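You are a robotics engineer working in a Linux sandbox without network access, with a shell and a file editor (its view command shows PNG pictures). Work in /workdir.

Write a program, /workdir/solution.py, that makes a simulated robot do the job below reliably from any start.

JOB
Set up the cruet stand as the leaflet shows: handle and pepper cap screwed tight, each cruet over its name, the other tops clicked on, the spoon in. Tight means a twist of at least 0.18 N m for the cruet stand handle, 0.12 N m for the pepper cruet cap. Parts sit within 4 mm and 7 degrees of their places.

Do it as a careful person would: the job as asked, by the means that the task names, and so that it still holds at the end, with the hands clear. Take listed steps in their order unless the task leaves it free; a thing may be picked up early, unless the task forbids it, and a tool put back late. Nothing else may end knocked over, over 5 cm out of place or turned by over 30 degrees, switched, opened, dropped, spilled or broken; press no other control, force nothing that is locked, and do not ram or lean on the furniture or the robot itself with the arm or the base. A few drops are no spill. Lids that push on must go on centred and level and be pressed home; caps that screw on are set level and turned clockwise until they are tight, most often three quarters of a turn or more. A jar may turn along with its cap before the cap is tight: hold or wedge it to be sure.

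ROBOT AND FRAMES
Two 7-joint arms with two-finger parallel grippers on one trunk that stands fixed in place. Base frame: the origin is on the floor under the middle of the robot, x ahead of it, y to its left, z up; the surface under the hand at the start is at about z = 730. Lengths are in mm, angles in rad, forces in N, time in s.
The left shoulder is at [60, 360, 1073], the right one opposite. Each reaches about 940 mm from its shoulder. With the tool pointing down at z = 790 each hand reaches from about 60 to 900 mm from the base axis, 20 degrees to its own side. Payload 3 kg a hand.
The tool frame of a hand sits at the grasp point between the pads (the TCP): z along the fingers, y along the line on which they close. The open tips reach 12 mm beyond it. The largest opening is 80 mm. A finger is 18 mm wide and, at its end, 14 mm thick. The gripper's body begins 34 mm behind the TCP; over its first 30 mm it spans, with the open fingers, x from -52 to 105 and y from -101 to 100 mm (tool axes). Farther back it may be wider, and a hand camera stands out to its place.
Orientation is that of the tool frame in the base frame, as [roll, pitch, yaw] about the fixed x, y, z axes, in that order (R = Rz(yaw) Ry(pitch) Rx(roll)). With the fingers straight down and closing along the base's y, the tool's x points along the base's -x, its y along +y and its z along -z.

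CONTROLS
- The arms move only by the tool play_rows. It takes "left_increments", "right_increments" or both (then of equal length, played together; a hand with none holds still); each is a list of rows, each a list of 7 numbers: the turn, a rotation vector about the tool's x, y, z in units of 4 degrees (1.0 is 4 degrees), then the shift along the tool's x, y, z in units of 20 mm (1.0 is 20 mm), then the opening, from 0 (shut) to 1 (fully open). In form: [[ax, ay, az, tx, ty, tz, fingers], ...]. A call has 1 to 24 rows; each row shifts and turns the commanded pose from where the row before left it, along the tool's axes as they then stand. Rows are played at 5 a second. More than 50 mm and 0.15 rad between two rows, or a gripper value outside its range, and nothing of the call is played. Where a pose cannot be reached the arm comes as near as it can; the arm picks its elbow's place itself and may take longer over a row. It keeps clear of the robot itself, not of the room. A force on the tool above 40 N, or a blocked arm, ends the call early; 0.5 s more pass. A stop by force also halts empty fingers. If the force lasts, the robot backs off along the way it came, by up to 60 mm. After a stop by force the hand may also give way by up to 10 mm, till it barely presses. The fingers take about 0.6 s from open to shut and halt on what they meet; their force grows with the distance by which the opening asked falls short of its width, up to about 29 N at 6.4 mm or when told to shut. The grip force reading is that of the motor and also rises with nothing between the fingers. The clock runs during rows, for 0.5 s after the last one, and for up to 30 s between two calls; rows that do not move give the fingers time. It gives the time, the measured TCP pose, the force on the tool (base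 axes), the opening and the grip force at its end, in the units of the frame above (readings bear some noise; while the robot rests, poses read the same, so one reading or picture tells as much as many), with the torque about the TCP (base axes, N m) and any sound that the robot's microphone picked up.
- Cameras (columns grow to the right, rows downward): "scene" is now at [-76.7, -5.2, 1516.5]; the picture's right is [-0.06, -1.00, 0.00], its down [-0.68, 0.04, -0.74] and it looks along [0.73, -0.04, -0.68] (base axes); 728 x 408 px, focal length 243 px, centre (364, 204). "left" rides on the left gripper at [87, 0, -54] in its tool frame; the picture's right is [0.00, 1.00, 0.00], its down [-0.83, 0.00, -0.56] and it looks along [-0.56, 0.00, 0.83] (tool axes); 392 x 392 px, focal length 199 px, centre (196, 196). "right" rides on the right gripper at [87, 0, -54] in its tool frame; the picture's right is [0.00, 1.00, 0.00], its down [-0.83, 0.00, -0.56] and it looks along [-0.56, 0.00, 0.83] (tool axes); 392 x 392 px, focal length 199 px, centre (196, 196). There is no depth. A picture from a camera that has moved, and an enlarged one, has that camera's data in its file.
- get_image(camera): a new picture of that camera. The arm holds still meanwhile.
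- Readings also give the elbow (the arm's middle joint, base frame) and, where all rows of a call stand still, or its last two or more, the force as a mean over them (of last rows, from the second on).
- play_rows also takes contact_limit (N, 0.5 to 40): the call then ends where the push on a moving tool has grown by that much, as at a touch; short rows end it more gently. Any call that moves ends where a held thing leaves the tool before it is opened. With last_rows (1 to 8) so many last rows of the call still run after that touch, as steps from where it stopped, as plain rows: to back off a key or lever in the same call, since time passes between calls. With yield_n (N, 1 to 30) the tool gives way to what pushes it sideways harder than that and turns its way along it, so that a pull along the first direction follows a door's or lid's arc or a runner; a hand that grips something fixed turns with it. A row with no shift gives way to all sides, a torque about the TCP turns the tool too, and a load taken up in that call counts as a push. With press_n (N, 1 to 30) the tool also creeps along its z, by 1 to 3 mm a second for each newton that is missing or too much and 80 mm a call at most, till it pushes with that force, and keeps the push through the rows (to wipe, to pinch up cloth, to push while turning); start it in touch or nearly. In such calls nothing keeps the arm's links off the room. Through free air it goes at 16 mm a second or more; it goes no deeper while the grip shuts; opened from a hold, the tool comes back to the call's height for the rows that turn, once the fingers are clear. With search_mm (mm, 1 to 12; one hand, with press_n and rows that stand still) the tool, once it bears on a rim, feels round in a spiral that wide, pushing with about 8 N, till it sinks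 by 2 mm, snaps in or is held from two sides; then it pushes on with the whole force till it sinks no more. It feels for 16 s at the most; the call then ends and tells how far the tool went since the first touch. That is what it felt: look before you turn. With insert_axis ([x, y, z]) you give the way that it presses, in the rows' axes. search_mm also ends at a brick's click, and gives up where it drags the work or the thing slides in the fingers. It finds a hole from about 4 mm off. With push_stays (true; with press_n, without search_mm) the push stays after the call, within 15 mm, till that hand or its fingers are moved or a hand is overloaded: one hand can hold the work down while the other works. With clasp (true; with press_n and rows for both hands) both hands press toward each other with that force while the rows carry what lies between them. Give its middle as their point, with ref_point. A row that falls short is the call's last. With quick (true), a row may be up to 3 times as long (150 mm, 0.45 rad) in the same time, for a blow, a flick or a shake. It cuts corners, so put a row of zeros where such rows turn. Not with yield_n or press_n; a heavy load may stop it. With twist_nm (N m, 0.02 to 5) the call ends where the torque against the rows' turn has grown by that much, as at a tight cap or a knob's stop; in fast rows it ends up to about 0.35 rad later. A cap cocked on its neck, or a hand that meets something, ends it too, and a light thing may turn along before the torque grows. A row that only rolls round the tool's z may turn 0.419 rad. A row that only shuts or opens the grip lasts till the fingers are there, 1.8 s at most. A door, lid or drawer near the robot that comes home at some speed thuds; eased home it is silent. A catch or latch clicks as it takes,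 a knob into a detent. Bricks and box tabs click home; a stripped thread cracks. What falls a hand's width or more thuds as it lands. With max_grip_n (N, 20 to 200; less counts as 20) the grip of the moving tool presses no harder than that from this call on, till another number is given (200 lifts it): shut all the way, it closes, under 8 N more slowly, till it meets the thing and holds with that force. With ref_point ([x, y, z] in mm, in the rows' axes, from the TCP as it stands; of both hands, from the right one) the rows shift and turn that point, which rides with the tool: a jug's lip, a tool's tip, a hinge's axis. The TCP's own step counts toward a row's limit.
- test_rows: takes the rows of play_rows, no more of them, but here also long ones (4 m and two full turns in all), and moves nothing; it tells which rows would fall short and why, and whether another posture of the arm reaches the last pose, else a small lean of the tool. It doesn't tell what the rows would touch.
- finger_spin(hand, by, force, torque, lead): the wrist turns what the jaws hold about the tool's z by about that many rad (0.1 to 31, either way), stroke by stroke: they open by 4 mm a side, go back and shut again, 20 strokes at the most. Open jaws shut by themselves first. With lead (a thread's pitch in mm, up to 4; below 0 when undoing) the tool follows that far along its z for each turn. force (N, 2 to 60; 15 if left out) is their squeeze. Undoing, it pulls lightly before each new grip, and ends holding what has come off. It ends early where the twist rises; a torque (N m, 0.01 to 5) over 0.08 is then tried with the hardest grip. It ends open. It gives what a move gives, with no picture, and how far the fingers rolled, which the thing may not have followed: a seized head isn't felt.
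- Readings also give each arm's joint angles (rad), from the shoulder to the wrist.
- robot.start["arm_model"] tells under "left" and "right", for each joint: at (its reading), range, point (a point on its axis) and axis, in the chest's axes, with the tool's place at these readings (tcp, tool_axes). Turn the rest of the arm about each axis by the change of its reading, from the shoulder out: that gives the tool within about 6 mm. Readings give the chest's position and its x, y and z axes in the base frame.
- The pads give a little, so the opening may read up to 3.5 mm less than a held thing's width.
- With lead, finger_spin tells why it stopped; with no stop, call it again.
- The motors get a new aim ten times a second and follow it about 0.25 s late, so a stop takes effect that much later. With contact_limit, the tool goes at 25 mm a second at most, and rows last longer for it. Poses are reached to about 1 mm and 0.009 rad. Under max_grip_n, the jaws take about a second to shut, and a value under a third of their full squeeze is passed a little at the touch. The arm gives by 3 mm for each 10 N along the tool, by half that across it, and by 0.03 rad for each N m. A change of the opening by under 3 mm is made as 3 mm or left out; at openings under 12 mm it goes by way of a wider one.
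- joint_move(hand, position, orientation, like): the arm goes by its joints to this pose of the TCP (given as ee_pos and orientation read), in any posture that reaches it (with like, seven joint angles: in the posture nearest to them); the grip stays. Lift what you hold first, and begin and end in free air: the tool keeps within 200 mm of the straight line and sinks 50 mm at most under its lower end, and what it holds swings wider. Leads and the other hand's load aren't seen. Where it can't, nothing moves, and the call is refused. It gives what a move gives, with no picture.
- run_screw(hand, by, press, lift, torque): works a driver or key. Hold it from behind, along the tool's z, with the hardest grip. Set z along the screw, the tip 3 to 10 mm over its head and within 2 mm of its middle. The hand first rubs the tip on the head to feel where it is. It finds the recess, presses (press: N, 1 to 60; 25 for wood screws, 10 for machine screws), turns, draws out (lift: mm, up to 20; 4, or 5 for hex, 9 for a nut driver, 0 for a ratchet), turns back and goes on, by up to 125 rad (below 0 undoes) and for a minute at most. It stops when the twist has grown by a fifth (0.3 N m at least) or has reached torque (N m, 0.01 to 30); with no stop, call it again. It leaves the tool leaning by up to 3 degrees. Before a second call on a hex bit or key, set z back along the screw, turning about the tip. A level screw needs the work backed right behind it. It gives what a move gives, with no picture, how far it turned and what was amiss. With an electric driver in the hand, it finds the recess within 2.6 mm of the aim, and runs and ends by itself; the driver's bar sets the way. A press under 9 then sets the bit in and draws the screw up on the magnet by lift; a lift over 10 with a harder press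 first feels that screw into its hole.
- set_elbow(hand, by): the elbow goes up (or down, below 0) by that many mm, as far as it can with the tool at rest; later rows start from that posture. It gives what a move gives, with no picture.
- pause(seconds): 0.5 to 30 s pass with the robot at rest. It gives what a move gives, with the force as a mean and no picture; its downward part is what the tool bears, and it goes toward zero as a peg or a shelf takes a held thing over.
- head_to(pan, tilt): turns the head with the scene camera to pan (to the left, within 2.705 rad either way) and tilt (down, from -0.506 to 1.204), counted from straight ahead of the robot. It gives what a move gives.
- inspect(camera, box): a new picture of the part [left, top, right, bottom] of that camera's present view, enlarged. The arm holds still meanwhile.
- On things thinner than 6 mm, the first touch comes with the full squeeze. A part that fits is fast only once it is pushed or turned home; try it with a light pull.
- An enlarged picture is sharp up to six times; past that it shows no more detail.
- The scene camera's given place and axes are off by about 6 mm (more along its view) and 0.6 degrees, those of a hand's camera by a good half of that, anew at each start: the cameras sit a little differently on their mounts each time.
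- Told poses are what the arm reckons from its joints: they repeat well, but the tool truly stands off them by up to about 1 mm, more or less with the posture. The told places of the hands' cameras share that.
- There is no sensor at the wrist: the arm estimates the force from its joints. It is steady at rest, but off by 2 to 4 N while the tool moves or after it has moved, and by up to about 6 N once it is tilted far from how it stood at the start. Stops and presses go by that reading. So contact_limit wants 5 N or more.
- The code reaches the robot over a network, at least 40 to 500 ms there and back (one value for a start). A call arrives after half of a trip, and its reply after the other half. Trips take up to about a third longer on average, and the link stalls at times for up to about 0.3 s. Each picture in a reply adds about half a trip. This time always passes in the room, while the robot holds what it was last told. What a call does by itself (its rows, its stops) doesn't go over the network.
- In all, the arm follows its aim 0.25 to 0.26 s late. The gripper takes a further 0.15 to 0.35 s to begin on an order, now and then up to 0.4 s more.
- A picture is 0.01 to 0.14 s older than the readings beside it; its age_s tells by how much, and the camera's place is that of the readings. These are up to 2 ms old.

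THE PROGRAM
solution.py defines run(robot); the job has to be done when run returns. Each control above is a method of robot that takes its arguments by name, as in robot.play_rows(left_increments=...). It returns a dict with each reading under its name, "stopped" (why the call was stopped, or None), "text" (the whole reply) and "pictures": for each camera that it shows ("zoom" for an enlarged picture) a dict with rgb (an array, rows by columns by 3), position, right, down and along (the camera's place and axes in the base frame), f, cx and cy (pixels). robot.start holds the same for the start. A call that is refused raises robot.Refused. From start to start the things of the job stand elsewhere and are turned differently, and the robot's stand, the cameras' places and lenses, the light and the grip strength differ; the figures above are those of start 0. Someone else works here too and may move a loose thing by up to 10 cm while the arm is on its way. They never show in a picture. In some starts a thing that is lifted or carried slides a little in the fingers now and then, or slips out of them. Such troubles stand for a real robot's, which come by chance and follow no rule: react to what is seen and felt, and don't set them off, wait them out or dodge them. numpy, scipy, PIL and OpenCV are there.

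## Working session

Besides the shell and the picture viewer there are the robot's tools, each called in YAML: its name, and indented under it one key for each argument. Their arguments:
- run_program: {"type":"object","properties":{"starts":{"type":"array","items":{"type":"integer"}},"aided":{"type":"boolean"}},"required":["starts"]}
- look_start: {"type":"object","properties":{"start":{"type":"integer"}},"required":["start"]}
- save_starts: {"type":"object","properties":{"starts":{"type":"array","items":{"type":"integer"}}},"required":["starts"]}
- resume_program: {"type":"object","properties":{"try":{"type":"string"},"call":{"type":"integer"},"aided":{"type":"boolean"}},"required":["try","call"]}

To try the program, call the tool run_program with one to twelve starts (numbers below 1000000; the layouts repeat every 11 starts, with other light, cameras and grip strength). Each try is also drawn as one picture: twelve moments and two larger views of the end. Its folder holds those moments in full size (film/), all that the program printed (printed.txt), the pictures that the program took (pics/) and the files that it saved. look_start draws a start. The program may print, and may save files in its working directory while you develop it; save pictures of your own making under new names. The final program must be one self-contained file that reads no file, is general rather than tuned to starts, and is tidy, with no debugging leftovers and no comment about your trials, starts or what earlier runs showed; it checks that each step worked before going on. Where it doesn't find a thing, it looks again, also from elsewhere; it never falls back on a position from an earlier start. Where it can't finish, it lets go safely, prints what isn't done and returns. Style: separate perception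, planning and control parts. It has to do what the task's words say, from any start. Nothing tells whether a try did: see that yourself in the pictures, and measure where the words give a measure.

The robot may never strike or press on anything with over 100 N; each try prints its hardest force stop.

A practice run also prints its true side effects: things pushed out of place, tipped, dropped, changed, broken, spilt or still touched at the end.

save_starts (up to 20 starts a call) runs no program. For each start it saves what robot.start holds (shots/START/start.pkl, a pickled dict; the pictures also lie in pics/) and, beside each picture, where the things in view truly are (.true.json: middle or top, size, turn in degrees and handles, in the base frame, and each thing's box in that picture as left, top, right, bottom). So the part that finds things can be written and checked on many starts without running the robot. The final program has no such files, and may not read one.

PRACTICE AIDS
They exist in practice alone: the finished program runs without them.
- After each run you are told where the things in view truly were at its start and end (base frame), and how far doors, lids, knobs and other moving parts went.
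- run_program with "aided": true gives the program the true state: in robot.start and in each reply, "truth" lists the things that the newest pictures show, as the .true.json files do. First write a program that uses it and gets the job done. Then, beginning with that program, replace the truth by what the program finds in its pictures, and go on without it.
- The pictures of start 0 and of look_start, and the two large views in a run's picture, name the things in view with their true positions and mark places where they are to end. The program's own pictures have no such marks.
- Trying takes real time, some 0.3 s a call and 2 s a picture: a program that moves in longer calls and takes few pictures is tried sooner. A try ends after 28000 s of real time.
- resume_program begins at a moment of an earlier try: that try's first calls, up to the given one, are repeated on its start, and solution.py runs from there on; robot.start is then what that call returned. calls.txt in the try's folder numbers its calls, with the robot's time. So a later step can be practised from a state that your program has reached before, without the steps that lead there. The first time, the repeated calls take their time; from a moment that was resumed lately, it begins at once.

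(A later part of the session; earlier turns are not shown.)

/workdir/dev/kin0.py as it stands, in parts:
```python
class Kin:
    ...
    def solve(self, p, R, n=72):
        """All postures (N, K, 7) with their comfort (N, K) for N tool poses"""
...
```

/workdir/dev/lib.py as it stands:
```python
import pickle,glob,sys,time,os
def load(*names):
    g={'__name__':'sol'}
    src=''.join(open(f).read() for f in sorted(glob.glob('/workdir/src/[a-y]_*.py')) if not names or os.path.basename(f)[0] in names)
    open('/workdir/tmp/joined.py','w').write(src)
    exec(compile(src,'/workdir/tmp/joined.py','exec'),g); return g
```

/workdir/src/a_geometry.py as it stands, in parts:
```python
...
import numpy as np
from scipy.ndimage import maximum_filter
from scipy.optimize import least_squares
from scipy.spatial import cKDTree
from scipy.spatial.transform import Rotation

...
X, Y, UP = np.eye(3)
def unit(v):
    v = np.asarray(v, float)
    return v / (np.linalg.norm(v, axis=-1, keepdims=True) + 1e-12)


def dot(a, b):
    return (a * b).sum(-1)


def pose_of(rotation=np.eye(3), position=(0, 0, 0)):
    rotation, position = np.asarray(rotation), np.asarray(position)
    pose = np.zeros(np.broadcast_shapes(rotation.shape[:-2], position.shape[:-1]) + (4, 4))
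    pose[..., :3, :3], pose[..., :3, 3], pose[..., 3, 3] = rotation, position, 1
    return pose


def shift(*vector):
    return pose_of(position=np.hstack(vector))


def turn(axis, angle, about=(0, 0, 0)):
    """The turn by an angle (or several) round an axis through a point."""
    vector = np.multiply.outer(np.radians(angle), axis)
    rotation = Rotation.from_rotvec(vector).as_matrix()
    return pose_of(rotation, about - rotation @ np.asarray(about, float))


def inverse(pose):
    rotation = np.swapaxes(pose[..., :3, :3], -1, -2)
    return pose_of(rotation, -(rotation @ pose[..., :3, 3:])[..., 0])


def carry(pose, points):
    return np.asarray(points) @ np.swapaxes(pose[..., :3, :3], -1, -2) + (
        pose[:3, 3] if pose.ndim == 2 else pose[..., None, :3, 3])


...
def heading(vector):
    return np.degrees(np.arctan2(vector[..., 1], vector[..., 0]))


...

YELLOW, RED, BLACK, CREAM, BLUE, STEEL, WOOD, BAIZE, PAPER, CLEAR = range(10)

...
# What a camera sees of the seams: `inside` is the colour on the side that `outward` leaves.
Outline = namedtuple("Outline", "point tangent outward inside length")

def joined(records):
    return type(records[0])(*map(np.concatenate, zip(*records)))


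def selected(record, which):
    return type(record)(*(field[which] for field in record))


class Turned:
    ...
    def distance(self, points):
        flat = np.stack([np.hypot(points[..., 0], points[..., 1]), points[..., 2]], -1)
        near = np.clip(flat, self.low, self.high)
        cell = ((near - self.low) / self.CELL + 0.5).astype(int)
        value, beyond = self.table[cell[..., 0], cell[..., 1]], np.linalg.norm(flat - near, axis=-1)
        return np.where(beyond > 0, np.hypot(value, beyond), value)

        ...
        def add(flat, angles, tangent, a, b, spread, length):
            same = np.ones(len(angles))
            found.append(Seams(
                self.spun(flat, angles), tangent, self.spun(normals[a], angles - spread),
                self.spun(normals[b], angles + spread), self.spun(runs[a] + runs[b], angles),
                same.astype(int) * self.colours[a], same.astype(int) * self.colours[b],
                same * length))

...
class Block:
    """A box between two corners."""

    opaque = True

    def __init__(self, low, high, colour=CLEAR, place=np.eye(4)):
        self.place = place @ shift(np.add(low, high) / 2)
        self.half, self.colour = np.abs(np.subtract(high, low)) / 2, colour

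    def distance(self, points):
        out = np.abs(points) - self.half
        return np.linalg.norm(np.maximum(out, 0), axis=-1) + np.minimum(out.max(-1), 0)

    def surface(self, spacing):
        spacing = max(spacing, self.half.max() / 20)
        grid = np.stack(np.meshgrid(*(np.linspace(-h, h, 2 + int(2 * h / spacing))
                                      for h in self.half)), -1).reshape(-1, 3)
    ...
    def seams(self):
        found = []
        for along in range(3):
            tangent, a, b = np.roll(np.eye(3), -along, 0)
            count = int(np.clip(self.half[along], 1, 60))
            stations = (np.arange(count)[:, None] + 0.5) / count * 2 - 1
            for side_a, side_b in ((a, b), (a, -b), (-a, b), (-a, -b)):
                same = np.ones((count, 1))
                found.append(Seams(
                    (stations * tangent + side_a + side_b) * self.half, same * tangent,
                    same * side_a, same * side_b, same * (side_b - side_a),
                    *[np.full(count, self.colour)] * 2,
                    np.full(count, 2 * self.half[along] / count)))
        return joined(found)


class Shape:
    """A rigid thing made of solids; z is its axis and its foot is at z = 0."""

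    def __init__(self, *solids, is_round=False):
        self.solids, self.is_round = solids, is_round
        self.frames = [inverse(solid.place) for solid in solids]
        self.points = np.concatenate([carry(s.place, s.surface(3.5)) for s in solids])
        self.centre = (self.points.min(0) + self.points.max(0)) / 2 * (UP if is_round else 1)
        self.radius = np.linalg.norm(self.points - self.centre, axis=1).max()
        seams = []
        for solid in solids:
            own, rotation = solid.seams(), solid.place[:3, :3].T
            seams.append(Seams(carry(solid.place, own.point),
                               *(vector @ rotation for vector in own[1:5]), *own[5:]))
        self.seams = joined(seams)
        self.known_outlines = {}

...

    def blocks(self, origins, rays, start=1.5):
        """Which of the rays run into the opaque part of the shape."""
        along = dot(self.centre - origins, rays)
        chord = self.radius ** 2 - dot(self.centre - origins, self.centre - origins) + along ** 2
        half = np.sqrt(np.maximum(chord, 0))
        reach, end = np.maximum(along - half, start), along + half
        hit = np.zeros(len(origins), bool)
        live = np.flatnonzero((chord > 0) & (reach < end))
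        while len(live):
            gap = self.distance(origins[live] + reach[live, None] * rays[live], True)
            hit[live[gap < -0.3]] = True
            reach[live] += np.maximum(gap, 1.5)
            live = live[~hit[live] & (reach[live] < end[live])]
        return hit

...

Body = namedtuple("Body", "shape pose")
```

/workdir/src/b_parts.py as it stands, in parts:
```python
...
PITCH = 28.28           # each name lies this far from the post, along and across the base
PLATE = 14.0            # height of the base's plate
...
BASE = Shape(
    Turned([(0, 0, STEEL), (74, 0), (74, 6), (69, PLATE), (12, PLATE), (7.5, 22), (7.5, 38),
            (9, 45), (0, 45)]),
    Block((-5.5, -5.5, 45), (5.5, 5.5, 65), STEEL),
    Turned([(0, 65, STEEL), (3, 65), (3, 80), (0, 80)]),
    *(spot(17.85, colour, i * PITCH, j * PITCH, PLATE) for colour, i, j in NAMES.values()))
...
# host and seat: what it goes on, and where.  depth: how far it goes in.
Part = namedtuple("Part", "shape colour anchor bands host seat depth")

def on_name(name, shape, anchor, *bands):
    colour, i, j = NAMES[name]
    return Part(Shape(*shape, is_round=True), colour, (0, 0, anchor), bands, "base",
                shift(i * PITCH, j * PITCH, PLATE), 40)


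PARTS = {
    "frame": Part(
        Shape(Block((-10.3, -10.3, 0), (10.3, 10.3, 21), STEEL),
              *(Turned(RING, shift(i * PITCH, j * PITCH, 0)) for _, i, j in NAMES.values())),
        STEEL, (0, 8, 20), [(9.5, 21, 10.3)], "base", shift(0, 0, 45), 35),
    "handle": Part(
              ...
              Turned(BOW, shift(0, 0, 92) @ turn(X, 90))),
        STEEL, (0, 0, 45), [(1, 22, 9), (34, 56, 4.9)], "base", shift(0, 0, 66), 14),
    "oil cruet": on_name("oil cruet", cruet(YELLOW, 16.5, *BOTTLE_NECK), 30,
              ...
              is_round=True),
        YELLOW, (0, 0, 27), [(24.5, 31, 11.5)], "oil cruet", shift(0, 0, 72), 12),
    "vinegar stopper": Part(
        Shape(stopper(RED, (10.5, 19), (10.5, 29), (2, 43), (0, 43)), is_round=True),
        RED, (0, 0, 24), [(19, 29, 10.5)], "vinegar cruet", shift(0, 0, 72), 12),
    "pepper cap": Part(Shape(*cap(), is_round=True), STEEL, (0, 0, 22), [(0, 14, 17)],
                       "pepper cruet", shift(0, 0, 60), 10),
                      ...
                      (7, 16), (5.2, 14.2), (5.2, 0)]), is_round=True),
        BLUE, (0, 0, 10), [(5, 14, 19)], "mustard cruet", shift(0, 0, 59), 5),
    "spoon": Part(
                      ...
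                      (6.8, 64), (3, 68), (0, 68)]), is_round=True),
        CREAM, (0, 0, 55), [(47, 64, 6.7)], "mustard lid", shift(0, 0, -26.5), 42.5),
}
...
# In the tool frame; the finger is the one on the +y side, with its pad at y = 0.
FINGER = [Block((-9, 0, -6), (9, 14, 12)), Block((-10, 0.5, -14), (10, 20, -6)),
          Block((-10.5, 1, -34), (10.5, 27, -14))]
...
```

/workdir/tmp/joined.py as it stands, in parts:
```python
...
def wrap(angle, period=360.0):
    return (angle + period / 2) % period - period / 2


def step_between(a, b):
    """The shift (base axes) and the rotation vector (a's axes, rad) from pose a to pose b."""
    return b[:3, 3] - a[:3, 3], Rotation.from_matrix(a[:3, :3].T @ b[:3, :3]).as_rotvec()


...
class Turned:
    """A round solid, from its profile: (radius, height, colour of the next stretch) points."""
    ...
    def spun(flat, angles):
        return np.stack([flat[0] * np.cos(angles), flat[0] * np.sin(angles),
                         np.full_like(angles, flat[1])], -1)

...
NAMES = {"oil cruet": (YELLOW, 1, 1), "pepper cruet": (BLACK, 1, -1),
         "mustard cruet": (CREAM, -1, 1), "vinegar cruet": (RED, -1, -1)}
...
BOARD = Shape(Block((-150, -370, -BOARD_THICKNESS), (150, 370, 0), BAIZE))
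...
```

```bash
cd /workdir; python3 - <<'E'
import re
p='src/a_geometry.py'; s=open(p).read()
s=s.replace('''from scipy.ndimage import maximum_filter
from scipy.optimize import least_squares
from scipy.spatial import cKDTree
''','')
s=s.replace('''YELLOW, RED, BLACK, CREAM, BLUE, STEEL, WOOD, BAIZE, PAPER, CLEAR = range(10)''','''YELLOW, RED, BLACK, CREAM, BLUE, STEEL, WOOD, BAIZE, CLEAR = range(9)''')
s=s.replace('''Outline = namedtuple("Outline", "point tangent outward inside length")''','''Outline = namedtuple("Outline", "point outward inside length")''')
s=s.replace('''    """A box between two corners."""

    opaque = True

    def __init__(self, low, high, colour=CLEAR, place=np.eye(4)):
        self.place = place @ shift(np.add(low, high) / 2)
        self.half, self.colour = np.abs(np.subtract(high, low)) / 2, colour
''','''    """A box between two corners; without a colour it takes up room but is not seen."""

    def __init__(self, low, high, colour=None, place=np.eye(4)):
        self.place = place @ shift(np.add(low, high) / 2)
        self.half, self.colour = np.abs(np.subtract(high, low)) / 2, colour
        self.opaque = colour is not None
''')
s=s.replace('''                    *[np.full(count, self.colour)] * 2,
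                    np.full(count, 2 * self.half[along] / count)))
        return joined(found)
''','''                    *[np.full(count, self.colour if self.opaque else CLEAR)] * 2,
                    np.full(count, 2 * self.half[along] / count * self.opaque)))
        return joined(found)
''')
i=s.index('    def blocks(self, origins'); j=s.index('Body = namedtuple')
s=s[:i]+'''    def blocks(self, origins, rays, limit=np.inf, margin=-0.3):
        """Which of the rays come within a margin of the opaque part of the shape."""
        offset = self.centre - origins
        along = dot(offset, rays)
        chord = (self.radius + margin) ** 2 - dot(offset, offset) + along ** 2
        half = np.sqrt(np.maximum(chord, 0))
        reach, end = np.maximum(along - half, 1.5), np.minimum(along + half, limit)
        origins, hit = origins + 0 * rays, np.zeros(len(rays), bool)
        live = np.flatnonzero((chord > 0) & (reach < end))
        while len(live):
            gap = self.distance(origins[live] + reach[live, None] * rays[live], True) - margin
            hit[live[gap < 0]] = True
            reach[live] += np.maximum(gap, 1.5)
            live = live[~hit[live] & (reach[live] < end[live])]
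        return hit

    def outline(self, eye):
        """The silhouettes and colour borders seen from a point in the shape's own frame."""
        s = self.seams
        front_a, front_b = dot(eye - s.point, s.normal_a) > 0, dot(eye - s.point, s.normal_b) > 0
        rim = front_a != front_b
        first = np.where(rim, front_a, s.colour_a < s.colour_b)
        keep = (rim | front_a & front_b & (s.colour_a != s.colour_b)) & (s.length > 0)
        s, rim, first = selected(s, keep), rim[keep], first[keep]
        ray = unit(eye - s.point)
        normal = np.cross(s.tangent, ray)
        away = np.where(rim, dot(normal, s.normal_a + s.normal_b),
                        dot(normal, s.across) * np.where(first, 1, -1))
        lines = Outline(s.point, unit(normal) * np.sign(away)[:, None],
                        np.where(first, s.colour_a, s.colour_b),
                        s.length * np.linalg.norm(normal, axis=1))
        hidden = self.blocks(lines.point, ray)
        hidden |= rim & self.blocks(lines.point + 0.8 * lines.outward, -ray)
        return selected(lines, ~hidden)

    def rough_outline(self, direction, count=56):
        """Points just inside and outside the coloured outline, and their colours, from afar."""
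        spin = turn(UP, heading(direction) * self.is_round)[:3, :3]
        key = tuple(np.round(direction @ spin * 6))
        if key not in self.known_outlines:
            lines = self.outline(self.centre + 500 * unit(key))
            total = np.cumsum(lines.length * (lines.inside != CLEAR))
            marks = (np.arange(count) + 0.5) / count * total[-1]
            self.known_outlines[key] = selected(lines, np.searchsorted(total, marks))
        point, outward, colour, _ = self.known_outlines[key]
        return np.stack([point - 1.6 * outward, point + 2.2 * outward]) @ spin.T, colour


'''+s[j:]
open(p,'w').write(s)
E
cat > src/c_perception.py <<'E'
# =============================================================================
# Perception
# =============================================================================

CREAM_LEVEL = np.array([215.0, 208.0, 190.0])
# How the colours look once the cream name disc reads CREAM_LEVEL: the mean and the spread of
# the logarithms of brightness, of red over green and of green over blue.
LOOKS = np.array([
    (YELLOW, 4.8, 0.6, 0.12, 0.10, 1.20, 0.40),
    (YELLOW, 4.6, 0.6, 0.08, 0.07, 0.60, 0.20),
    (RED, 4.0, 0.6, 1.30, 0.40, 0.03, 0.12),
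    (RED, 4.3, 0.5, 0.50, 0.20, 0.06, 0.08),
    (BLACK, 3.8, 0.45, 0.03, 0.07, 0.06, 0.08),
    (CREAM, 5.1, 0.45, 0.03, 0.05, 0.14, 0.07),
    (BLUE, 4.1, 0.6, -0.45, 0.25, -0.70, 0.35),
    (STEEL, 5.1, 0.5, 0.02, 0.06, 0.06, 0.07),
    (WOOD, 4.6, 0.6, 0.33, 0.11, 0.42, 0.10),
    (BAIZE, 3.6, 0.5, -0.38, 0.16, 0.25, 0.10),
    (BAIZE, 2.9, 0.3, -0.10, 0.15, 0.10, 0.12),
], np.float32)


def colour_shares(rgb):
    """How likely each pixel shows each colour; steel and cream count for each other."""
    r, g, b = np.moveaxis(np.log(rgb + np.float32(12)), -1, 0)
    features = np.stack([(r + g + b) / 3, r - g, g - b], -1)
    shares = np.zeros(r.shape + (CLEAR + 1,), np.float32)
    for look in LOOKS:
        off = (features - look[1::2]) / look[2::2]
        shares[..., int(look[0])] += (1 + dot(off, off) / 6) ** -4.5 / np.sqrt(look[2::2].prod())
    shares /= shares.sum(-1, keepdims=True)
    shares[..., [STEEL, CREAM]] = (shares[..., STEEL] + shares[..., CREAM])[..., None]
    return shares


def sample(image, pixels):
    flat = pixels.reshape(-1, pixels.shape[-2], 2).astype(np.float32) - 0.5
    found = cv2.remap(image, flat, None, cv2.INTER_LINEAR, borderMode=cv2.BORDER_REPLICATE)
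    return found.reshape(pixels.shape[:-1] + image.shape[2:])


class Camera:
    """A hand's camera: where it sits on the tool and how its colours are balanced."""

    def __init__(self, picture, tool):
        axes = np.stack([picture["right"], picture["down"], picture["along"]], 1)
        self.told = self.mount = inverse(tool) @ pose_of(axes, picture["position"])
        self.gain = np.ones(3, np.float32)


Edges = namedtuple("Edges", "point normal offset weight length")


class View:
    """One picture of a hand's camera."""

    def __init__(self, camera, picture, tool, opening):
        self.camera, self.tool, self.gripper = camera, tool, gripper_bodies(tool, opening)
        self.f, self.centre = picture["f"], np.array([picture["cx"], picture["cy"]])
        self.rgb = cv2.GaussianBlur(np.asarray(picture["rgb"], np.float32), None, 0.7)
        self.size = np.array(self.rgb.shape[1::-1])

    @property
    def pose(self):
        return self.tool @ self.camera.mount

    def project(self, points):
        """The pixels of points, and how many pixels a millimetre takes there."""
        local = carry(inverse(self.pose), points)
        scale = self.f / np.maximum(local[..., 2:], 1)
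        return local[..., :2] * scale + self.centre, scale[..., 0]

    def shows(self, points, border=3):
        pixels, _ = self.project(points)
        return ((pixels > border) & (pixels < self.size - border)).all(-1)

    def covered(self, rays, limit, bodies, margin):
        """Which rays from the camera meet the gripper or one of the bodies before a limit."""
        hit = np.zeros(len(rays), bool)
        for group, room in ((self.gripper, 1.0), (bodies, margin)):
            for shape, pose in group:
                eye = carry(inverse(pose), self.pose[:3, 3])
                hit |= shape.blocks(eye, rays @ pose[:3, :3], limit, room)
        return hit

    def colour_map(self, bodies):
        """The colours' shares, with a margin round the picture and known bodies left open."""
        shares = colour_shares(self.rgb * self.camera.gain)
        cells = np.stack(np.meshgrid(*(np.arange(2, n, 4) for n in self.size)), -1)
        rays = unit(np.dstack([(cells - self.centre) / self.f, np.ones(cells.shape[:2])]))
        taken = self.covered(rays.reshape(-1, 3) @ self.pose[:3, :3].T, np.inf, bodies, 1.0)
        taken = cv2.resize(taken.reshape(cells.shape[:2]).astype(np.uint8), tuple(self.size))
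        shares[..., CLEAR] = 1
        shares[taken > 0] = 0
        return np.pad((shares * 255).astype(np.uint8), ((1, 1), (1, 1), (0, 0)))

    def visible_outline(self, body, bodies):
        lines = body.shape.outline(carry(inverse(body.pose), self.pose[:3, 3]))
        points = carry(body.pose, lines.point)
        rays = points - self.pose[:3, 3]
        seen = self.shows(points)
        seen[seen] = ~self.covered(unit(rays[seen]), np.linalg.norm(rays[seen], axis=1) - 2.5,
                                   bodies, 0.5)
        return selected(lines, seen)

    def edges(self, lines, pose, reach):
        """For each outline point, the best edge in the picture within a reach of it."""
        points, normals = carry(pose, lines.point), lines.outward @ pose[:3, :3].T
        pixels, scale = self.project(points)
        across = (self.project(points + normals)[0] - pixels)[:, None]
        pixel = 1 / scale[:, None]
        step = np.maximum(reach / 12, 0.35 * pixel)
        offsets = step * np.arange(-13, 14)
        fine, wide = np.maximum(step, 0.8 * pixel), np.maximum(step + 1.7 * pixel, 0.7)
        inner, before, after, outer = sample(self.rgb, pixels[:, None] + across * np.stack(
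            [offsets + side for side in (-wide, -fine, fine, wide)])[..., None]) * self.camera.gain
        slope = np.linalg.norm(after - before, axis=-1)
        contrast = np.linalg.norm(outer - inner, axis=-1) / (30 + (outer + inner).mean(-1) / 2)
        rows = np.arange(len(points))
        within, without = colour_shares(np.stack([inner, outer]))[:, rows, :, lines.inside].swapaxes(0, 1)
        agreement = np.where(lines.inside[:, None] == CLEAR, 0.2,
                             0.05 + 0.2 * within + 0.75 * np.maximum(within - without, 0))
        merit = (agreement * contrast ** 2 / (contrast ** 2 + 0.2 ** 2))[:, 1:-1]
        merit *= (slope[:, 1:-1] >= slope[:, :-2]) & (slope[:, 1:-1] > slope[:, 2:])
        best = (merit * np.exp(-(offsets[:, 1:-1] / (reach + pixel)) ** 2)).argmax(1)
        a, b, c = (slope[rows, best + k] for k in range(3))
        peak = np.clip((a - c) / (2 * (a + c - 2 * b) - 1e-6), -0.5, 0.5)
        return Edges(points, normals, step[:, 0] * (best - 12 + peak), merit[rows, best],
                     lines.length)

    def noise(self, point):
        """How far an edge near a point may lie off for the picture's own reasons."""
        return 0.25 + 0.5 / self.project(point)[1]


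def twist_rows(edges, about):
    """How edges move along their normals for a shift (mm) and a turn (degrees) about a point."""
    return np.hstack([edges.normal, np.radians(np.cross(edges.point - about, edges.normal))])


def twisted(twist, about):
    size = np.linalg.norm(twist[3:])
    return shift(twist[:3]) @ turn(twist[3:] / (size + 1e-12), size, about)


def trust(edges, residual, tolerance):
    return edges.weight * edges.length / (1 + (residual / tolerance) ** 2) ** 2


Fit = namedtuple("Fit", "pose support seen")
LOOSE = (20, 20, 20, 25, 25, 25)
LEVEL = (20, 20, 0.03, 0.03, 0.03, 25)
FAR, NEAR = (6, 4, 2.5, 1.5, 1), (2.5, 1.5, 1)


def fit(body, views, bodies, spread=LOOSE, reaches=FAR, axes=np.eye(3), about=None):
    """Moves a body till its outline lies on the pictures' edges.

    `spread` tells how far it may shift along and turn about the given axes.  The result's
    support is the part of the visible outline that has an edge; `seen` is that outline's length.
    """
    shape, pose = body
    about = carry(pose, shape.centre) if about is None else about
    prior = np.zeros((8, 7))
    prior[:6, :6] = np.kron(np.eye(2), axes.T) / np.reshape(spread, (6, 1))
    prior[6, 6] = 1 / shape.vagueness
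    prior[7, 3:6] = pose[:3, 2] * 10 * shape.is_round
    state, support, seen = np.zeros(7), 0, 0
    for reach in reaches:
        found = [(view, view.visible_outline(Body(shape, pose), bodies)) for view in views
                 if view.shows(about, -shape.radius * view.project(about)[1])]
        found = [(view.edges(lines, pose, reach), view.noise(about))
                 for view, lines in found if len(lines.point)]
        if not found:
            return Fit(body.pose, 0, 0)
        edges = joined([edges for edges, _ in found])
        noise = np.concatenate([np.full(len(e.point), noise) for e, noise in found])
        rows = np.hstack([twist_rows(edges, about + state[:3]), np.ones((len(noise), 1))])
        change = np.append(np.zeros(6), state[6])
        for _ in range(5):
            weight = trust(edges, edges.offset - rows @ change, 0.6 * reach + noise) / noise ** 2 / 10
            known = np.append(state[:6], 0)
            change = np.linalg.solve(rows.T * weight @ rows + prior.T @ prior,
                                     rows.T * weight @ edges.offset - prior.T @ prior @ known)
        pose = twisted(change[:6], about + state[:3]) @ pose
        state, seen = known + change, edges.length.sum()
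        support = trust(edges, edges.offset - rows @ change, 3 * noise).sum() / seen
    return Fit(pose, support, seen)


def rough_places(part, views, bodies, region, floors, count):
    """The poses at rest within a region that match the pictures' colours best."""
    shape, maps = part.shape, [view.colour_map(bodies) for view in views]

    def read(k, pixels, colour):
        column, row = np.moveaxis(np.clip(pixels + 1, 0, views[k].size + 1).astype(int), -1, 0)
        return maps[k][row, column, colour].astype(np.float32) / 255

    grid = np.stack(np.meshgrid(*(np.arange(a, b, 2.0) for a, b in zip(*region)), [0]), -1)
    found = []
    for tilt in part.tilts:
        steps = 1 if shape.is_round and tilt % 180 == 0 else int(np.clip(1.6 * shape.radius, 24, 96))
        turns = (turn(UP, np.arange(steps) * 360 / steps) @ turn(X, tilt))[:, :3, :3]
        height = -((shape.points - part.anchor) @ turns[0, 2]).min()
        anchors = np.concatenate([grid.reshape(-1, 3) + (floor + height) * UP for floor in floors])
        votes, looks = np.sum([read(k, view.project(anchors)[0], [[part.colour], [CLEAR]])
                               for k, view in enumerate(views)], 0)
        votes /= looks + 0.3
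        anchors = anchors[np.argsort(-votes)[:min((votes > 0.35).sum(), 6000)]]
        _, cells = np.unique(anchors[:, :2] // 50, axis=0, return_inverse=True)
        for cell in np.unique(cells):
            group = anchors[cells == cell]
            middle, gain, looks = group.mean(0), 0, 0
            for k, view in enumerate(views):
                if not view.shows(group, -20).any():
                    continue
                toward = unit(view.pose[:3, 3] - middle)
                points, colours = map(np.array, zip(*(shape.rough_outline(toward @ r) for r in turns)))
                points = middle + (points - part.anchor) @ turns[:, None].swapaxes(-1, -2)
                pixels = (view.project(points)[0].swapaxes(0, 1)[:, None] - view.project(middle)[0]
                          + view.project(group)[0][:, None, None]).astype(np.float32)
                known = read(k, pixels, CLEAR).prod(0)
                inside, outside = read(k, pixels, colours)
                gain, looks = gain + (known * (inside - outside)).mean(-1), looks + known.mean(-1)
            if np.ndim(gain):
                scores = gain / (looks + 0.6)
                i, j = np.unravel_index(np.argsort(-scores, None)[:40], scores.shape)
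                found += zip(scores[i, j], pose_of(turns[j], group[i] - turns[j] @ part.anchor))
    kept = []
    for score, pose in sorted(found, key=lambda entry: -entry[0]):
        if len(kept) < count and all(apart(shape, pose, other) > 9 for _, other in kept):
            kept.append((score, pose))
    return [pose for score, pose in kept if score > 0.5 * kept[0][0]]


def apart(shape, a, b):
    """How far the ends of a shape's axis lie from each other in two poses."""
    ends = [(0, 0, 0), 2 * shape.centre * UP]
    return np.linalg.norm(carry(a, ends) - carry(b, ends), axis=1).max()


E
python3 - <<'E'
p='/workdir/src/a_geometry.py'; s=open(p).read()
s=s.replace('''    """A rigid thing made of solids; z is its axis and its foot is at z = 0."""

    def __init__(self, *solids, is_round=False):
        self.solids, self.is_round = solids, is_round
''','''    """A rigid thing made of solids; z is its axis and its foot is at z = 0.

    Its vagueness is how much thinner or thicker it may look: polished steel fades at its sides.
    """

    def __init__(self, *solids, is_round=False, vagueness=0.1):
        self.solids, self.is_round, self.vagueness = solids, is_round, vagueness
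''')
open(p,'w').write(s)
p='/workdir/src/b_parts.py'; s=open(p).read()
s=s.replace('''Part = namedtuple("Part", "shape colour anchor bands host seat depth")''','''Part = namedtuple("Part", "shape colour anchor tilts bands host seat depth",
                  defaults=[(), None, None, 0])''')
s=s.replace('''(0, 0, anchor), bands, "base",''','''(0, 0, anchor), (0, 90), bands, "base",''')
s=s.replace('STEEL, (0, 8, 20), [','STEEL, (0, 8, 20), (0,), [').replace('STEEL, (0, 0, 45), [','STEEL, (0, 0, 12), (90,), [')
s=s.replace('YELLOW, (0, 0, 27), [','YELLOW, (0, 0, 27), (0, 82, 180), [').replace('RED, (0, 0, 24), [','RED, (0, 0, 24), (0, 90), [')
s=s.replace('STEEL, (0, 0, 22), [','STEEL, (0, 0, 20), (0, 90, 150), [').replace('BLUE, (0, 0, 10), [','BLUE, (12, 0, 10), (0, 40, 90, 180), [').replace('CREAM, (0, 0, 55), [','CREAM, (0, 0, 55), (95,), [')
s=s.replace('''PARTS = {
''','''PARTS = {
    "base": Part(BASE, YELLOW, (PITCH + 10, PITCH, PLATE), (0,)),
''')
i=s.index('FINGER = [')
s=s[:i]+'''FINGER = Shape(Block((-9, 0, -6), (9, 14, 12), BLACK), Block((-10, 0.5, -14), (10, 20, -6), BLACK),
               Block((-10.5, 1, -34), (10.5, 27, -14), BLACK))
PALM = Shape(Block((-21, -101, -70), (21, 101, -34), CREAM), Block((-32, -101, -107), (32, 101, -70)),
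             Block((-52, -17, -77), (0, 17, -43)), Block((70, -20, -80), (105, 20, -45)),
             Block((0, -10, -100), (80, 10, -70)), Block((-44, -90, -165), (44, 90, -107)))


def gripper_bodies(tool, opening):
    return [Body(PALM, tool), *(Body(FINGER, tool @ turn(UP, side) @ shift(0, opening / 2, 0))
                                for side in (0, 180))]


'''
open(p,'w').write(s)
E
cat >> dev/lib.py <<'E'
import numpy as np, cv2
np.set_printoptions(suppress=True,linewidth=200,precision=2)
TRUE={'base':'cruet stand base','frame':'cruet ring frame','handle':'cruet stand handle','pepper cap':'pepper cruet cap','mustard lid':'mustard cruet lid','spoon':'mustard spoon','board':'green baize board','leaflet':'cruet stand leaflet'}
def tname(n): return TRUE.get(n,n)
def overlay(g,view,bodies,about=None,rad=None,size=392,others=()):
    im=np.clip(view.rgb*view.camera.gain,0,255).astype(np.uint8)[...,::-1]
    if about is None: c=view.size/2; h=view.size[0]/2
    else:
        c,sc=view.project(about); h=rad*sc
    k=size/(2*h); M=np.array([[k,0,-(c[0]-h-0.5)*k-0.5],[0,k,-(c[1]-h-0.5)*k-0.5]])
    im=cv2.warpAffine(im,M,(size,size),flags=cv2.INTER_CUBIC)
    for b in bodies:
        L=view.visible_outline(b,[o for o in others if o is not b])
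        uv=(view.project(g['carry'](b.pose,L.point))[0]-(c-h))*k
        for (u,v),col in zip(uv,L.inside):
            if 0<=u<size and 0<=v<size: im[int(v):int(v)+1,int(u):int(u)+1]=(255,255,0) if col==8 else (255,0,255)
    return im
def sheet(ims,cols,path='/workdir/tmp/a.png'):
    ims=list(ims)
    while len(ims)%cols: ims.append(ims[0]*0)
    cv2.imwrite(path,np.vstack([np.hstack(ims[i:i+cols]) for i in range(0,len(ims),cols)]))
def label(im,t):
    im=np.ascontiguousarray(im); cv2.putText(im,t,(3,12),0,0.42,(0,0,0),3); cv2.putText(im,t,(3,12),0,0.42,(0,255,255),1); return im
PAL=np.array([(0,255,255),(0,0,255),(90,90,90),(255,255,255),(255,0,0),(0,0,0),(30,90,150),(0,90,0),(0,0,0)],float)
def classes(g,view):
    return (g['colour_shares'](view.rgb*view.camera.gain)@PAL).clip(0,255).astype(np.uint8)
def views_of(g,s):
    d=pickle.load(open(f'/workdir/data/{s}.pkl','rb')); cams={}; V=[]
    for v in d['views']:
        cam=cams.setdefault(v['hand'],g['Camera'](v['pic'],v['tool']))
        w=g['View'](cam,v['pic'],v['tool'],v['opening']); w.tag=v['tag']; w.hand=v['hand']; V.append(w)
    return d['truth'],cams,V
E
cat > tmp/t1.py <<'E'
import sys; sys.path.insert(0,'dev'); from lib import *
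g=load('a','b','c'); globals().update(g)
ims=[]
for s in range(11):
    T,cams,V=views_of(g,s); t0=time.time()
    F=[v for v in V if v.tag=='first']
    P=rough_places(PARTS['base'],F,[],((550,-300),(950,300)),[742],3); t1=time.time()
    f=fit(Body(BASE,P[0]),F,[],LEVEL)
    print(s,len(P),P[0][:3,3],f.pose[:3,3],heading(f.pose[:3,0]).round(1),round(f.support,2),round(f.seen),T['cruet stand base']['centre'],T['cruet stand base']['yaw']+90,round(t1-t0,1),round(time.time()-t1,1))
    if s in (0,4,5,9):
        S=[v for v in V if v.tag=='survey']
        for k in (2,10): ims+= [overlay(g,S[k],[Body(BASE,f.pose)]),classes(g,S[k])]
sheet(ims,4)
E
python3 tmp/t1.py
```

```text
0 1 [737.72 -42.28 742.  ] [738.83 -41.69 742.  ] -1.0 0.43 1695 [741.0, -47.0, 782.0] -1.0 3.2 0.2
1 1 [761.72  15.72 742.  ] [761.87  15.83 742.  ] 3.2 0.51 1673 [691.0, 32.0, 782.0] 1.0 1.7 0.2
2 1 [725.72  87.72 742.  ] [726.15  87.38 742.  ] -0.1 0.59 1607 [725.0, 91.0, 782.0] 0.0 2.7 0.2
3 1 [741.72  37.72 742.  ] [742.5   37.13 742.  ] 0.2 0.69 1697 [745.0, 40.0, 782.0] 0.0 2.2 0.2
4 1 [745.65  39.28 742.  ] [747.78  40.3  742.  ] -0.5 0.62 1686 [745.0, 40.0, 782.0] 0.0 1.5 0.2
5 1 [733.65 115.28 742.  ] [733.98 115.1  742.  ] 1.9 0.68 1423 [736.0, 112.0, 782.0] 1.0 2.1 0.2
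6 1 [741.65  35.28 742.  ] [744.19  37.9  741.99] -1.4 0.46 1690 [745.0, 40.0, 782.0] 0.0 2.0 0.2
7 2 [747.72  39.72 742.  ] [747.43  36.68 741.99] 0.7 0.49 1687 [745.0, 40.0, 782.0] 0.0 1.7 0.2
8 1 [747.72  37.72 742.  ] [749.8   39.05 742.  ] 0.1 0.58 1680 [745.0, 40.0, 782.0] 0.0 0.9 0.2
9 1 [745.72 -86.28 742.  ] [745.17 -85.19 742.  ] 0.4 0.53 1560 [746.0, -86.0, 782.0] 1.0 2.3 0.2
10 1 [743.72 -18.28 742.  ] [743.52 -17.71 742.01] 0.3 0.55 1694 [745.0, -10.0, 782.0] 0.0 2.1 0.2
```

View /workdir/tmp/a.png

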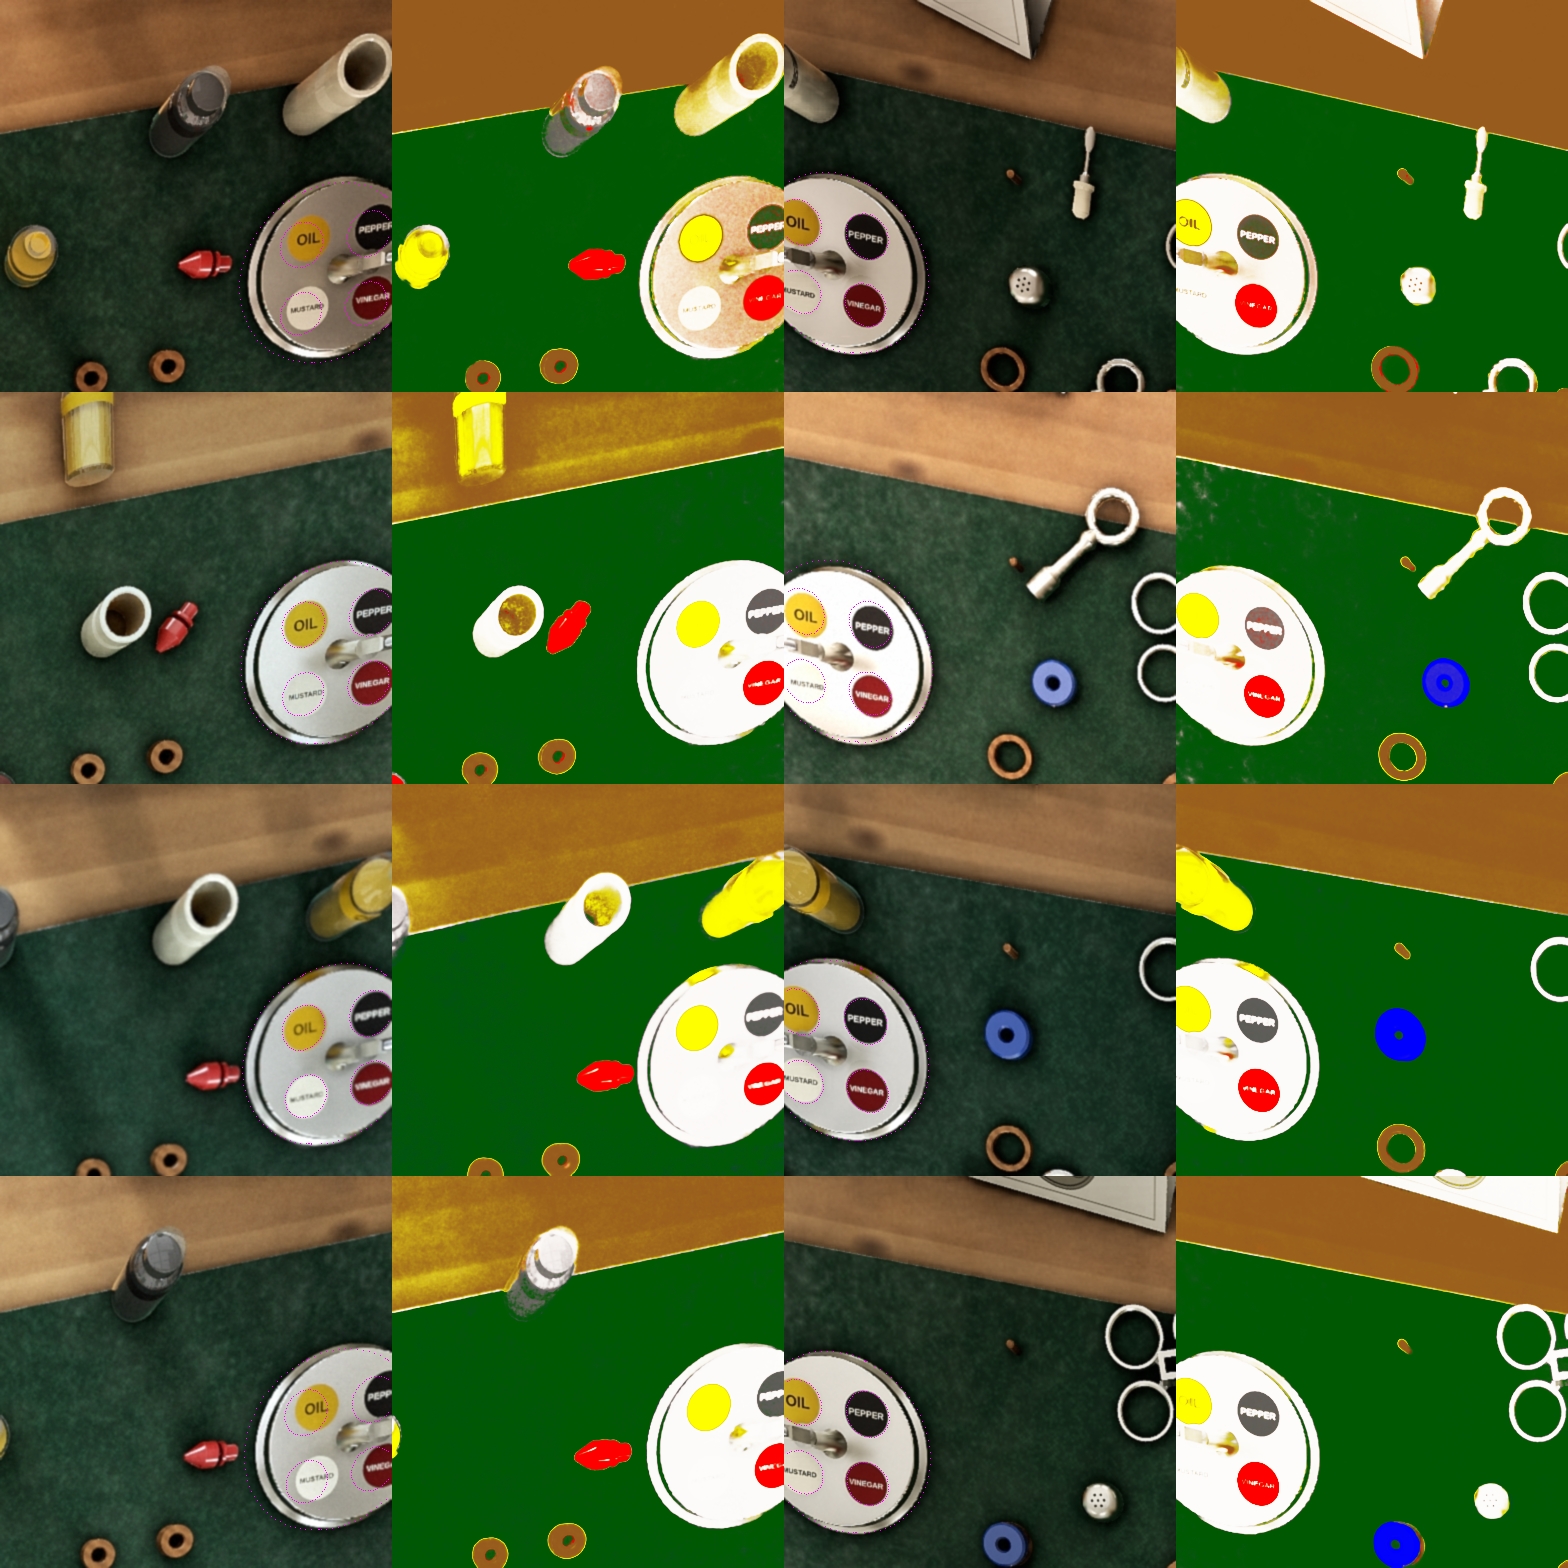

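```bash
cd /workdir; cat >> src/c_perception.py <<'E'
def search(part, views, bodies, region, floors, count=5):
    """The best fit of a part anywhere within a region, or None."""
    fits = [fit(Body(part.shape, pose), views, bodies, LEVEL if part.tilts == (0,) else LOOSE)
            for pose in rough_places(part, views, bodies, region, floors, count)]
    fits = [found for found in fits if intrusion(Body(part.shape, found.pose), bodies) < 4]
    return max(fits, key=lambda found: found.support * found.seen / (found.seen + 60), default=None)


def intrusion(body, bodies):
    """How deep a body reaches into the others."""
    points = carry(body.pose, body.shape.points)
    return -min((shape.distance(carry(inverse(pose), points)).min() for shape, pose in bodies),
                default=0)


def balance(camera, view, base):
    """Sets a camera's colour gains from the cream name disc."""
    _, i, j = NAMES["mustard cruet"]
    ring = Turned.spun([12, PLATE], np.arange(40) * np.pi / 20) + (i * PITCH, j * PITCH, 0)
    camera.gain = (CREAM_LEVEL / np.percentile(
        sample(view.rgb, view.project(carry(base, ring))[0]), 65, 0)).astype(np.float32)


def calibrate(camera, views, base):
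    """Fits a camera's mount and the base's pose to pictures of the names from several sides.

    Gives the base's pose and the largest misfit of a picture.
    """
    prior = np.diag(1 / np.array([50, 50, 6, 0.01, 0.01, 20, 4, 4, 4, 0.5, 0.5, 0.5]) ** 2)
    camera.mount, state = camera.told, np.zeros(12)
    for reach in (12, 8, 5, 3, 2, 1.5, 1):
        found, rows = [], []
        for view in views:
            lines = view.visible_outline(Body(BASE, base), [])
            found.append(view.edges(selected(lines, lines.inside != STEEL), base, reach))
            rows.append(np.hstack([twist_rows(found[-1], base[:3, 3]), -twist_rows(
                found[-1], view.pose[:3, 3]) @ np.kron(np.eye(2), view.pose[:3, :3])]))
        edges, rows, change = joined(found), np.vstack(rows), np.zeros(12)
        for _ in range(4):
            weight = trust(edges, edges.offset - rows @ change, reach + 0.5) / 2
            change = np.linalg.solve(rows.T * weight @ rows + prior,
                                     rows.T * weight @ edges.offset - prior @ state)
        base = twisted(change[:6], base[:3, 3]) @ base
        camera.mount, state = camera.mount @ twisted(change[6:], np.zeros(3)), state + change
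    fits = [fit(Body(BASE, base), [view], [], LEVEL, FAR) for view in views]
    return base, max(np.linalg.norm(one.pose[:3, 3] - base[:3, 3]) for one in fits)


def find_board(views, base):
    """The board: the green patch round the base, then its edges."""
    cell, corner = 4.0, base[:3, 3] - (320, 560, 0)
    grid = corner + cell * np.stack(np.meshgrid(np.arange(160), np.arange(280), [0]), -1)[:, :, 0]
    green = np.max([view.shows(grid) * colour_shares(
        sample(view.rgb, view.project(grid)[0]) * view.camera.gain)[..., BAIZE] for view in views], 0)
    _, patches, stats, _ = cv2.connectedComponentsWithStats(cv2.morphologyEx(
        (green > 0.5).astype(np.uint8), cv2.MORPH_OPEN, np.ones((5, 5))))
    if len(stats) < 2:
        return None
    patch = patches == 1 + stats[1:, cv2.CC_STAT_AREA].argmax()
    middle, _, angle = cv2.minAreaRect(grid[patch][:, :2].astype(np.float32))
    rough = shift(middle, base[2, 3]) @ turn(UP, wrap(angle, 90))
    return fit(Body(BOARD, rough), views, [], LEVEL, (25, 12, 6, 3, 2))
E
cat > tmp/t2.py <<'E'
import sys; sys.path.insert(0,'dev'); from lib import *
g=load('a','b','c'); globals().update(g)
out={}
for s in range(11):
    T,cams,V=views_of(g,s); t0=time.time(); o={}
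    for h in cams:
        C=[v for v in V if v.tag=='cal' and v.hand==h]
        if s==1: C=C[:3] if h=='left' else C
        S=[v for v in V if v.tag=='first'] if s!=1 or h=='left' else C[:1]
        B=search(PARTS['base'],S,[],((550,-300),(950,300)),[742],2).pose
        B=fit(Body(BASE,B),C[:1],[],LEVEL,(10,)+FAR).pose
        balance(cams[h],C[0],B)
        B,mis=calibrate(cams[h],C,B); m,r=step_between(cams[h].told,cams[h].mount)
        o[h]=(cams[h].mount,cams[h].gain,B)
        print(s,h[0],B[:3,3],heading(B[:3,0]).round(1),'mis %.2f'%mis,m,np.degrees(r),T['cruet stand base']['centre'][:2])
    f=find_board([v for v in V if v.tag=='first'],B); o['board']=f.pose
    print('   board',f.pose[:3,3],heading(f.pose[:3,0]).round(1),round(f.support,2),T['green baize board']['centre'][:2],round(time.time()-t0,1))
    out[s]=o
pickle.dump(out,open('tmp/cals.pkl','wb'))
E
python3 tmp/t2.py
```

```text
0 l [740.87 -47.1  742.25] -1.2 mis 0.33 [-2.16  0.18  3.37] [-0.04  0.15 -0.1 ] [741.0, -47.0]
0 r [740.59 -46.73 743.08] -1.4 mis 0.62 [-0.69  1.67  1.79] [0.07 0.27 0.44] [741.0, -47.0]
   board [740.73 -47.37 743.06] -1.4 0.7 [741.0, -47.0] 9.0
1 l [758.56  14.75 744.14] 3.2 mis 0.09 [-0.31  1.    1.52] [ 0.09 -0.18  0.07] [691.0, 32.0]
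1 r [691.06  31.6  742.47] 1.9 mis 0.61 [-3.59  1.62  3.75] [-0.1  -0.13 -0.58] [691.0, 32.0]
   board [758.17  14.22 742.47] 2.9 0.69 [758.0, 14.0] 5.1
2 l [725.55  91.59 741.85] -0.1 mis 0.45 [-4.85 -2.24  5.04] [ 0.29 -0.15  0.27] [725.0, 91.0]
2 r [725.47  90.82 742.37] 0.0 mis 0.65 [ 1.17 -0.66 -0.85] [ 0.02 -0.34  0.02] [725.0, 91.0]
   board [725.64  91.57 742.36] -0.1 0.78 [725.0, 91.0] 9.5
3 l [745.66  41.07 743.05] -0.4 mis 0.35 [ 1.89 -3.75  1.5 ] [0.4  0.16 0.9 ] [745.0, 40.0]
3 r [745.22  39.96 741.99] -0.6 mis 0.26 [ 2.11  1.73 -2.44] [ 0.29 -0.46  0.41] [745.0, 40.0]
   board [746.09  38.91 741.99] 0.0 0.65 [745.0, 40.0] 8.5
4 l [745.32  39.46 743.49] -0.1 mis 0.91 [-2.27  2.33  5.67] [-0.28  0.08  0.01] [745.0, 40.0]
4 r [745.08  39.8  742.97] 0.0 mis 0.73 [ 1.3  -0.98 -5.25] [ 0.12  0.52 -0.07] [745.0, 40.0]
   board [744.96  39.73 742.96] -0.1 0.83 [745.0, 40.0] 7.5
5 l [735.29 112.25 743.29] 1.5 mis 0.29 [1.28 1.89 0.57] [-0.    0.11 -0.14] [736.0, 112.0]
5 r [735.62 111.42 742.36] 1.2 mis 0.51 [-0.36 -0.47  2.98] [0.24 0.21 0.11] [736.0, 112.0]
   board [736.02 110.99 742.36] 1.6 0.75 [736.0, 112.0] 8.3
6 l [745.27  39.88 742.31] -0.2 mis 0.34 [-0.05 -3.48 -0.48] [0.11 0.39 0.19] [745.0, 40.0]
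6 r [745.24  40.11 742.04] -0.1 mis 0.30 [ 3.01 -1.33 -2.18] [-0.09 -0.21 -0.1 ] [745.0, 40.0]
   board [744.67  39.48 742.03] -0.1 0.84 [745.0, 40.0] 8.4
7 l [745.25  39.81 742.04] -0.3 mis 0.42 [ 0.25 -3.89 -6.19] [-0.22 -0.1   0.31] [745.0, 40.0]
7 r [745.31  39.6  741.71] 0.2 mis 0.49 [-2.28 -1.47  1.09] [ 0.38 -0.44 -0.39] [745.0, 40.0]
   board [744.89  39.73 741.71] 0.1 0.79 [745.0, 40.0] 8.6
8 l [745.15  40.05 742.33] 0.5 mis 0.38 [-2.79  0.22  1.26] [-0.09 -0.1  -0.76] [745.0, 40.0]
8 r [745.02  40.08 743.16] -0.3 mis 0.61 [-2.54 -1.33  0.71] [-0.02  0.04  0.02] [745.0, 40.0]
   board [746.72  40.13 743.15] 0.2 0.71 [745.0, 40.0] 6.4
9 l [745.59 -87.3  742.77] 0.1 mis 0.52 [-6.61  1.14  6.09] [ 0.14 -0.18  0.09] [746.0, -86.0]
9 r [745.34 -85.61 743.17] 0.7 mis 0.26 [-3.52 -0.25  3.87] [ 0.5  -0.05 -0.24] [746.0, -86.0]
   board [745.57 -86.63 743.16] 0.7 0.71 [746.0, -86.0] 8.2
10 l [744.98 -10.39 742.29] 0.3 mis 0.39 [ 2.77 -5.98 -4.25] [-0.1  -0.3  -0.56] [745.0, -10.0]
10 r [745.65  -8.75 741.32] -0.9 mis 0.58 [ 2.24  0.73 -4.95] [ 0.43 -0.26  0.45] [745.0, -10.0]
   board [746.6  -10.65 741.32] 0.4 0.59 [745.0, -10.0] 8.7
```

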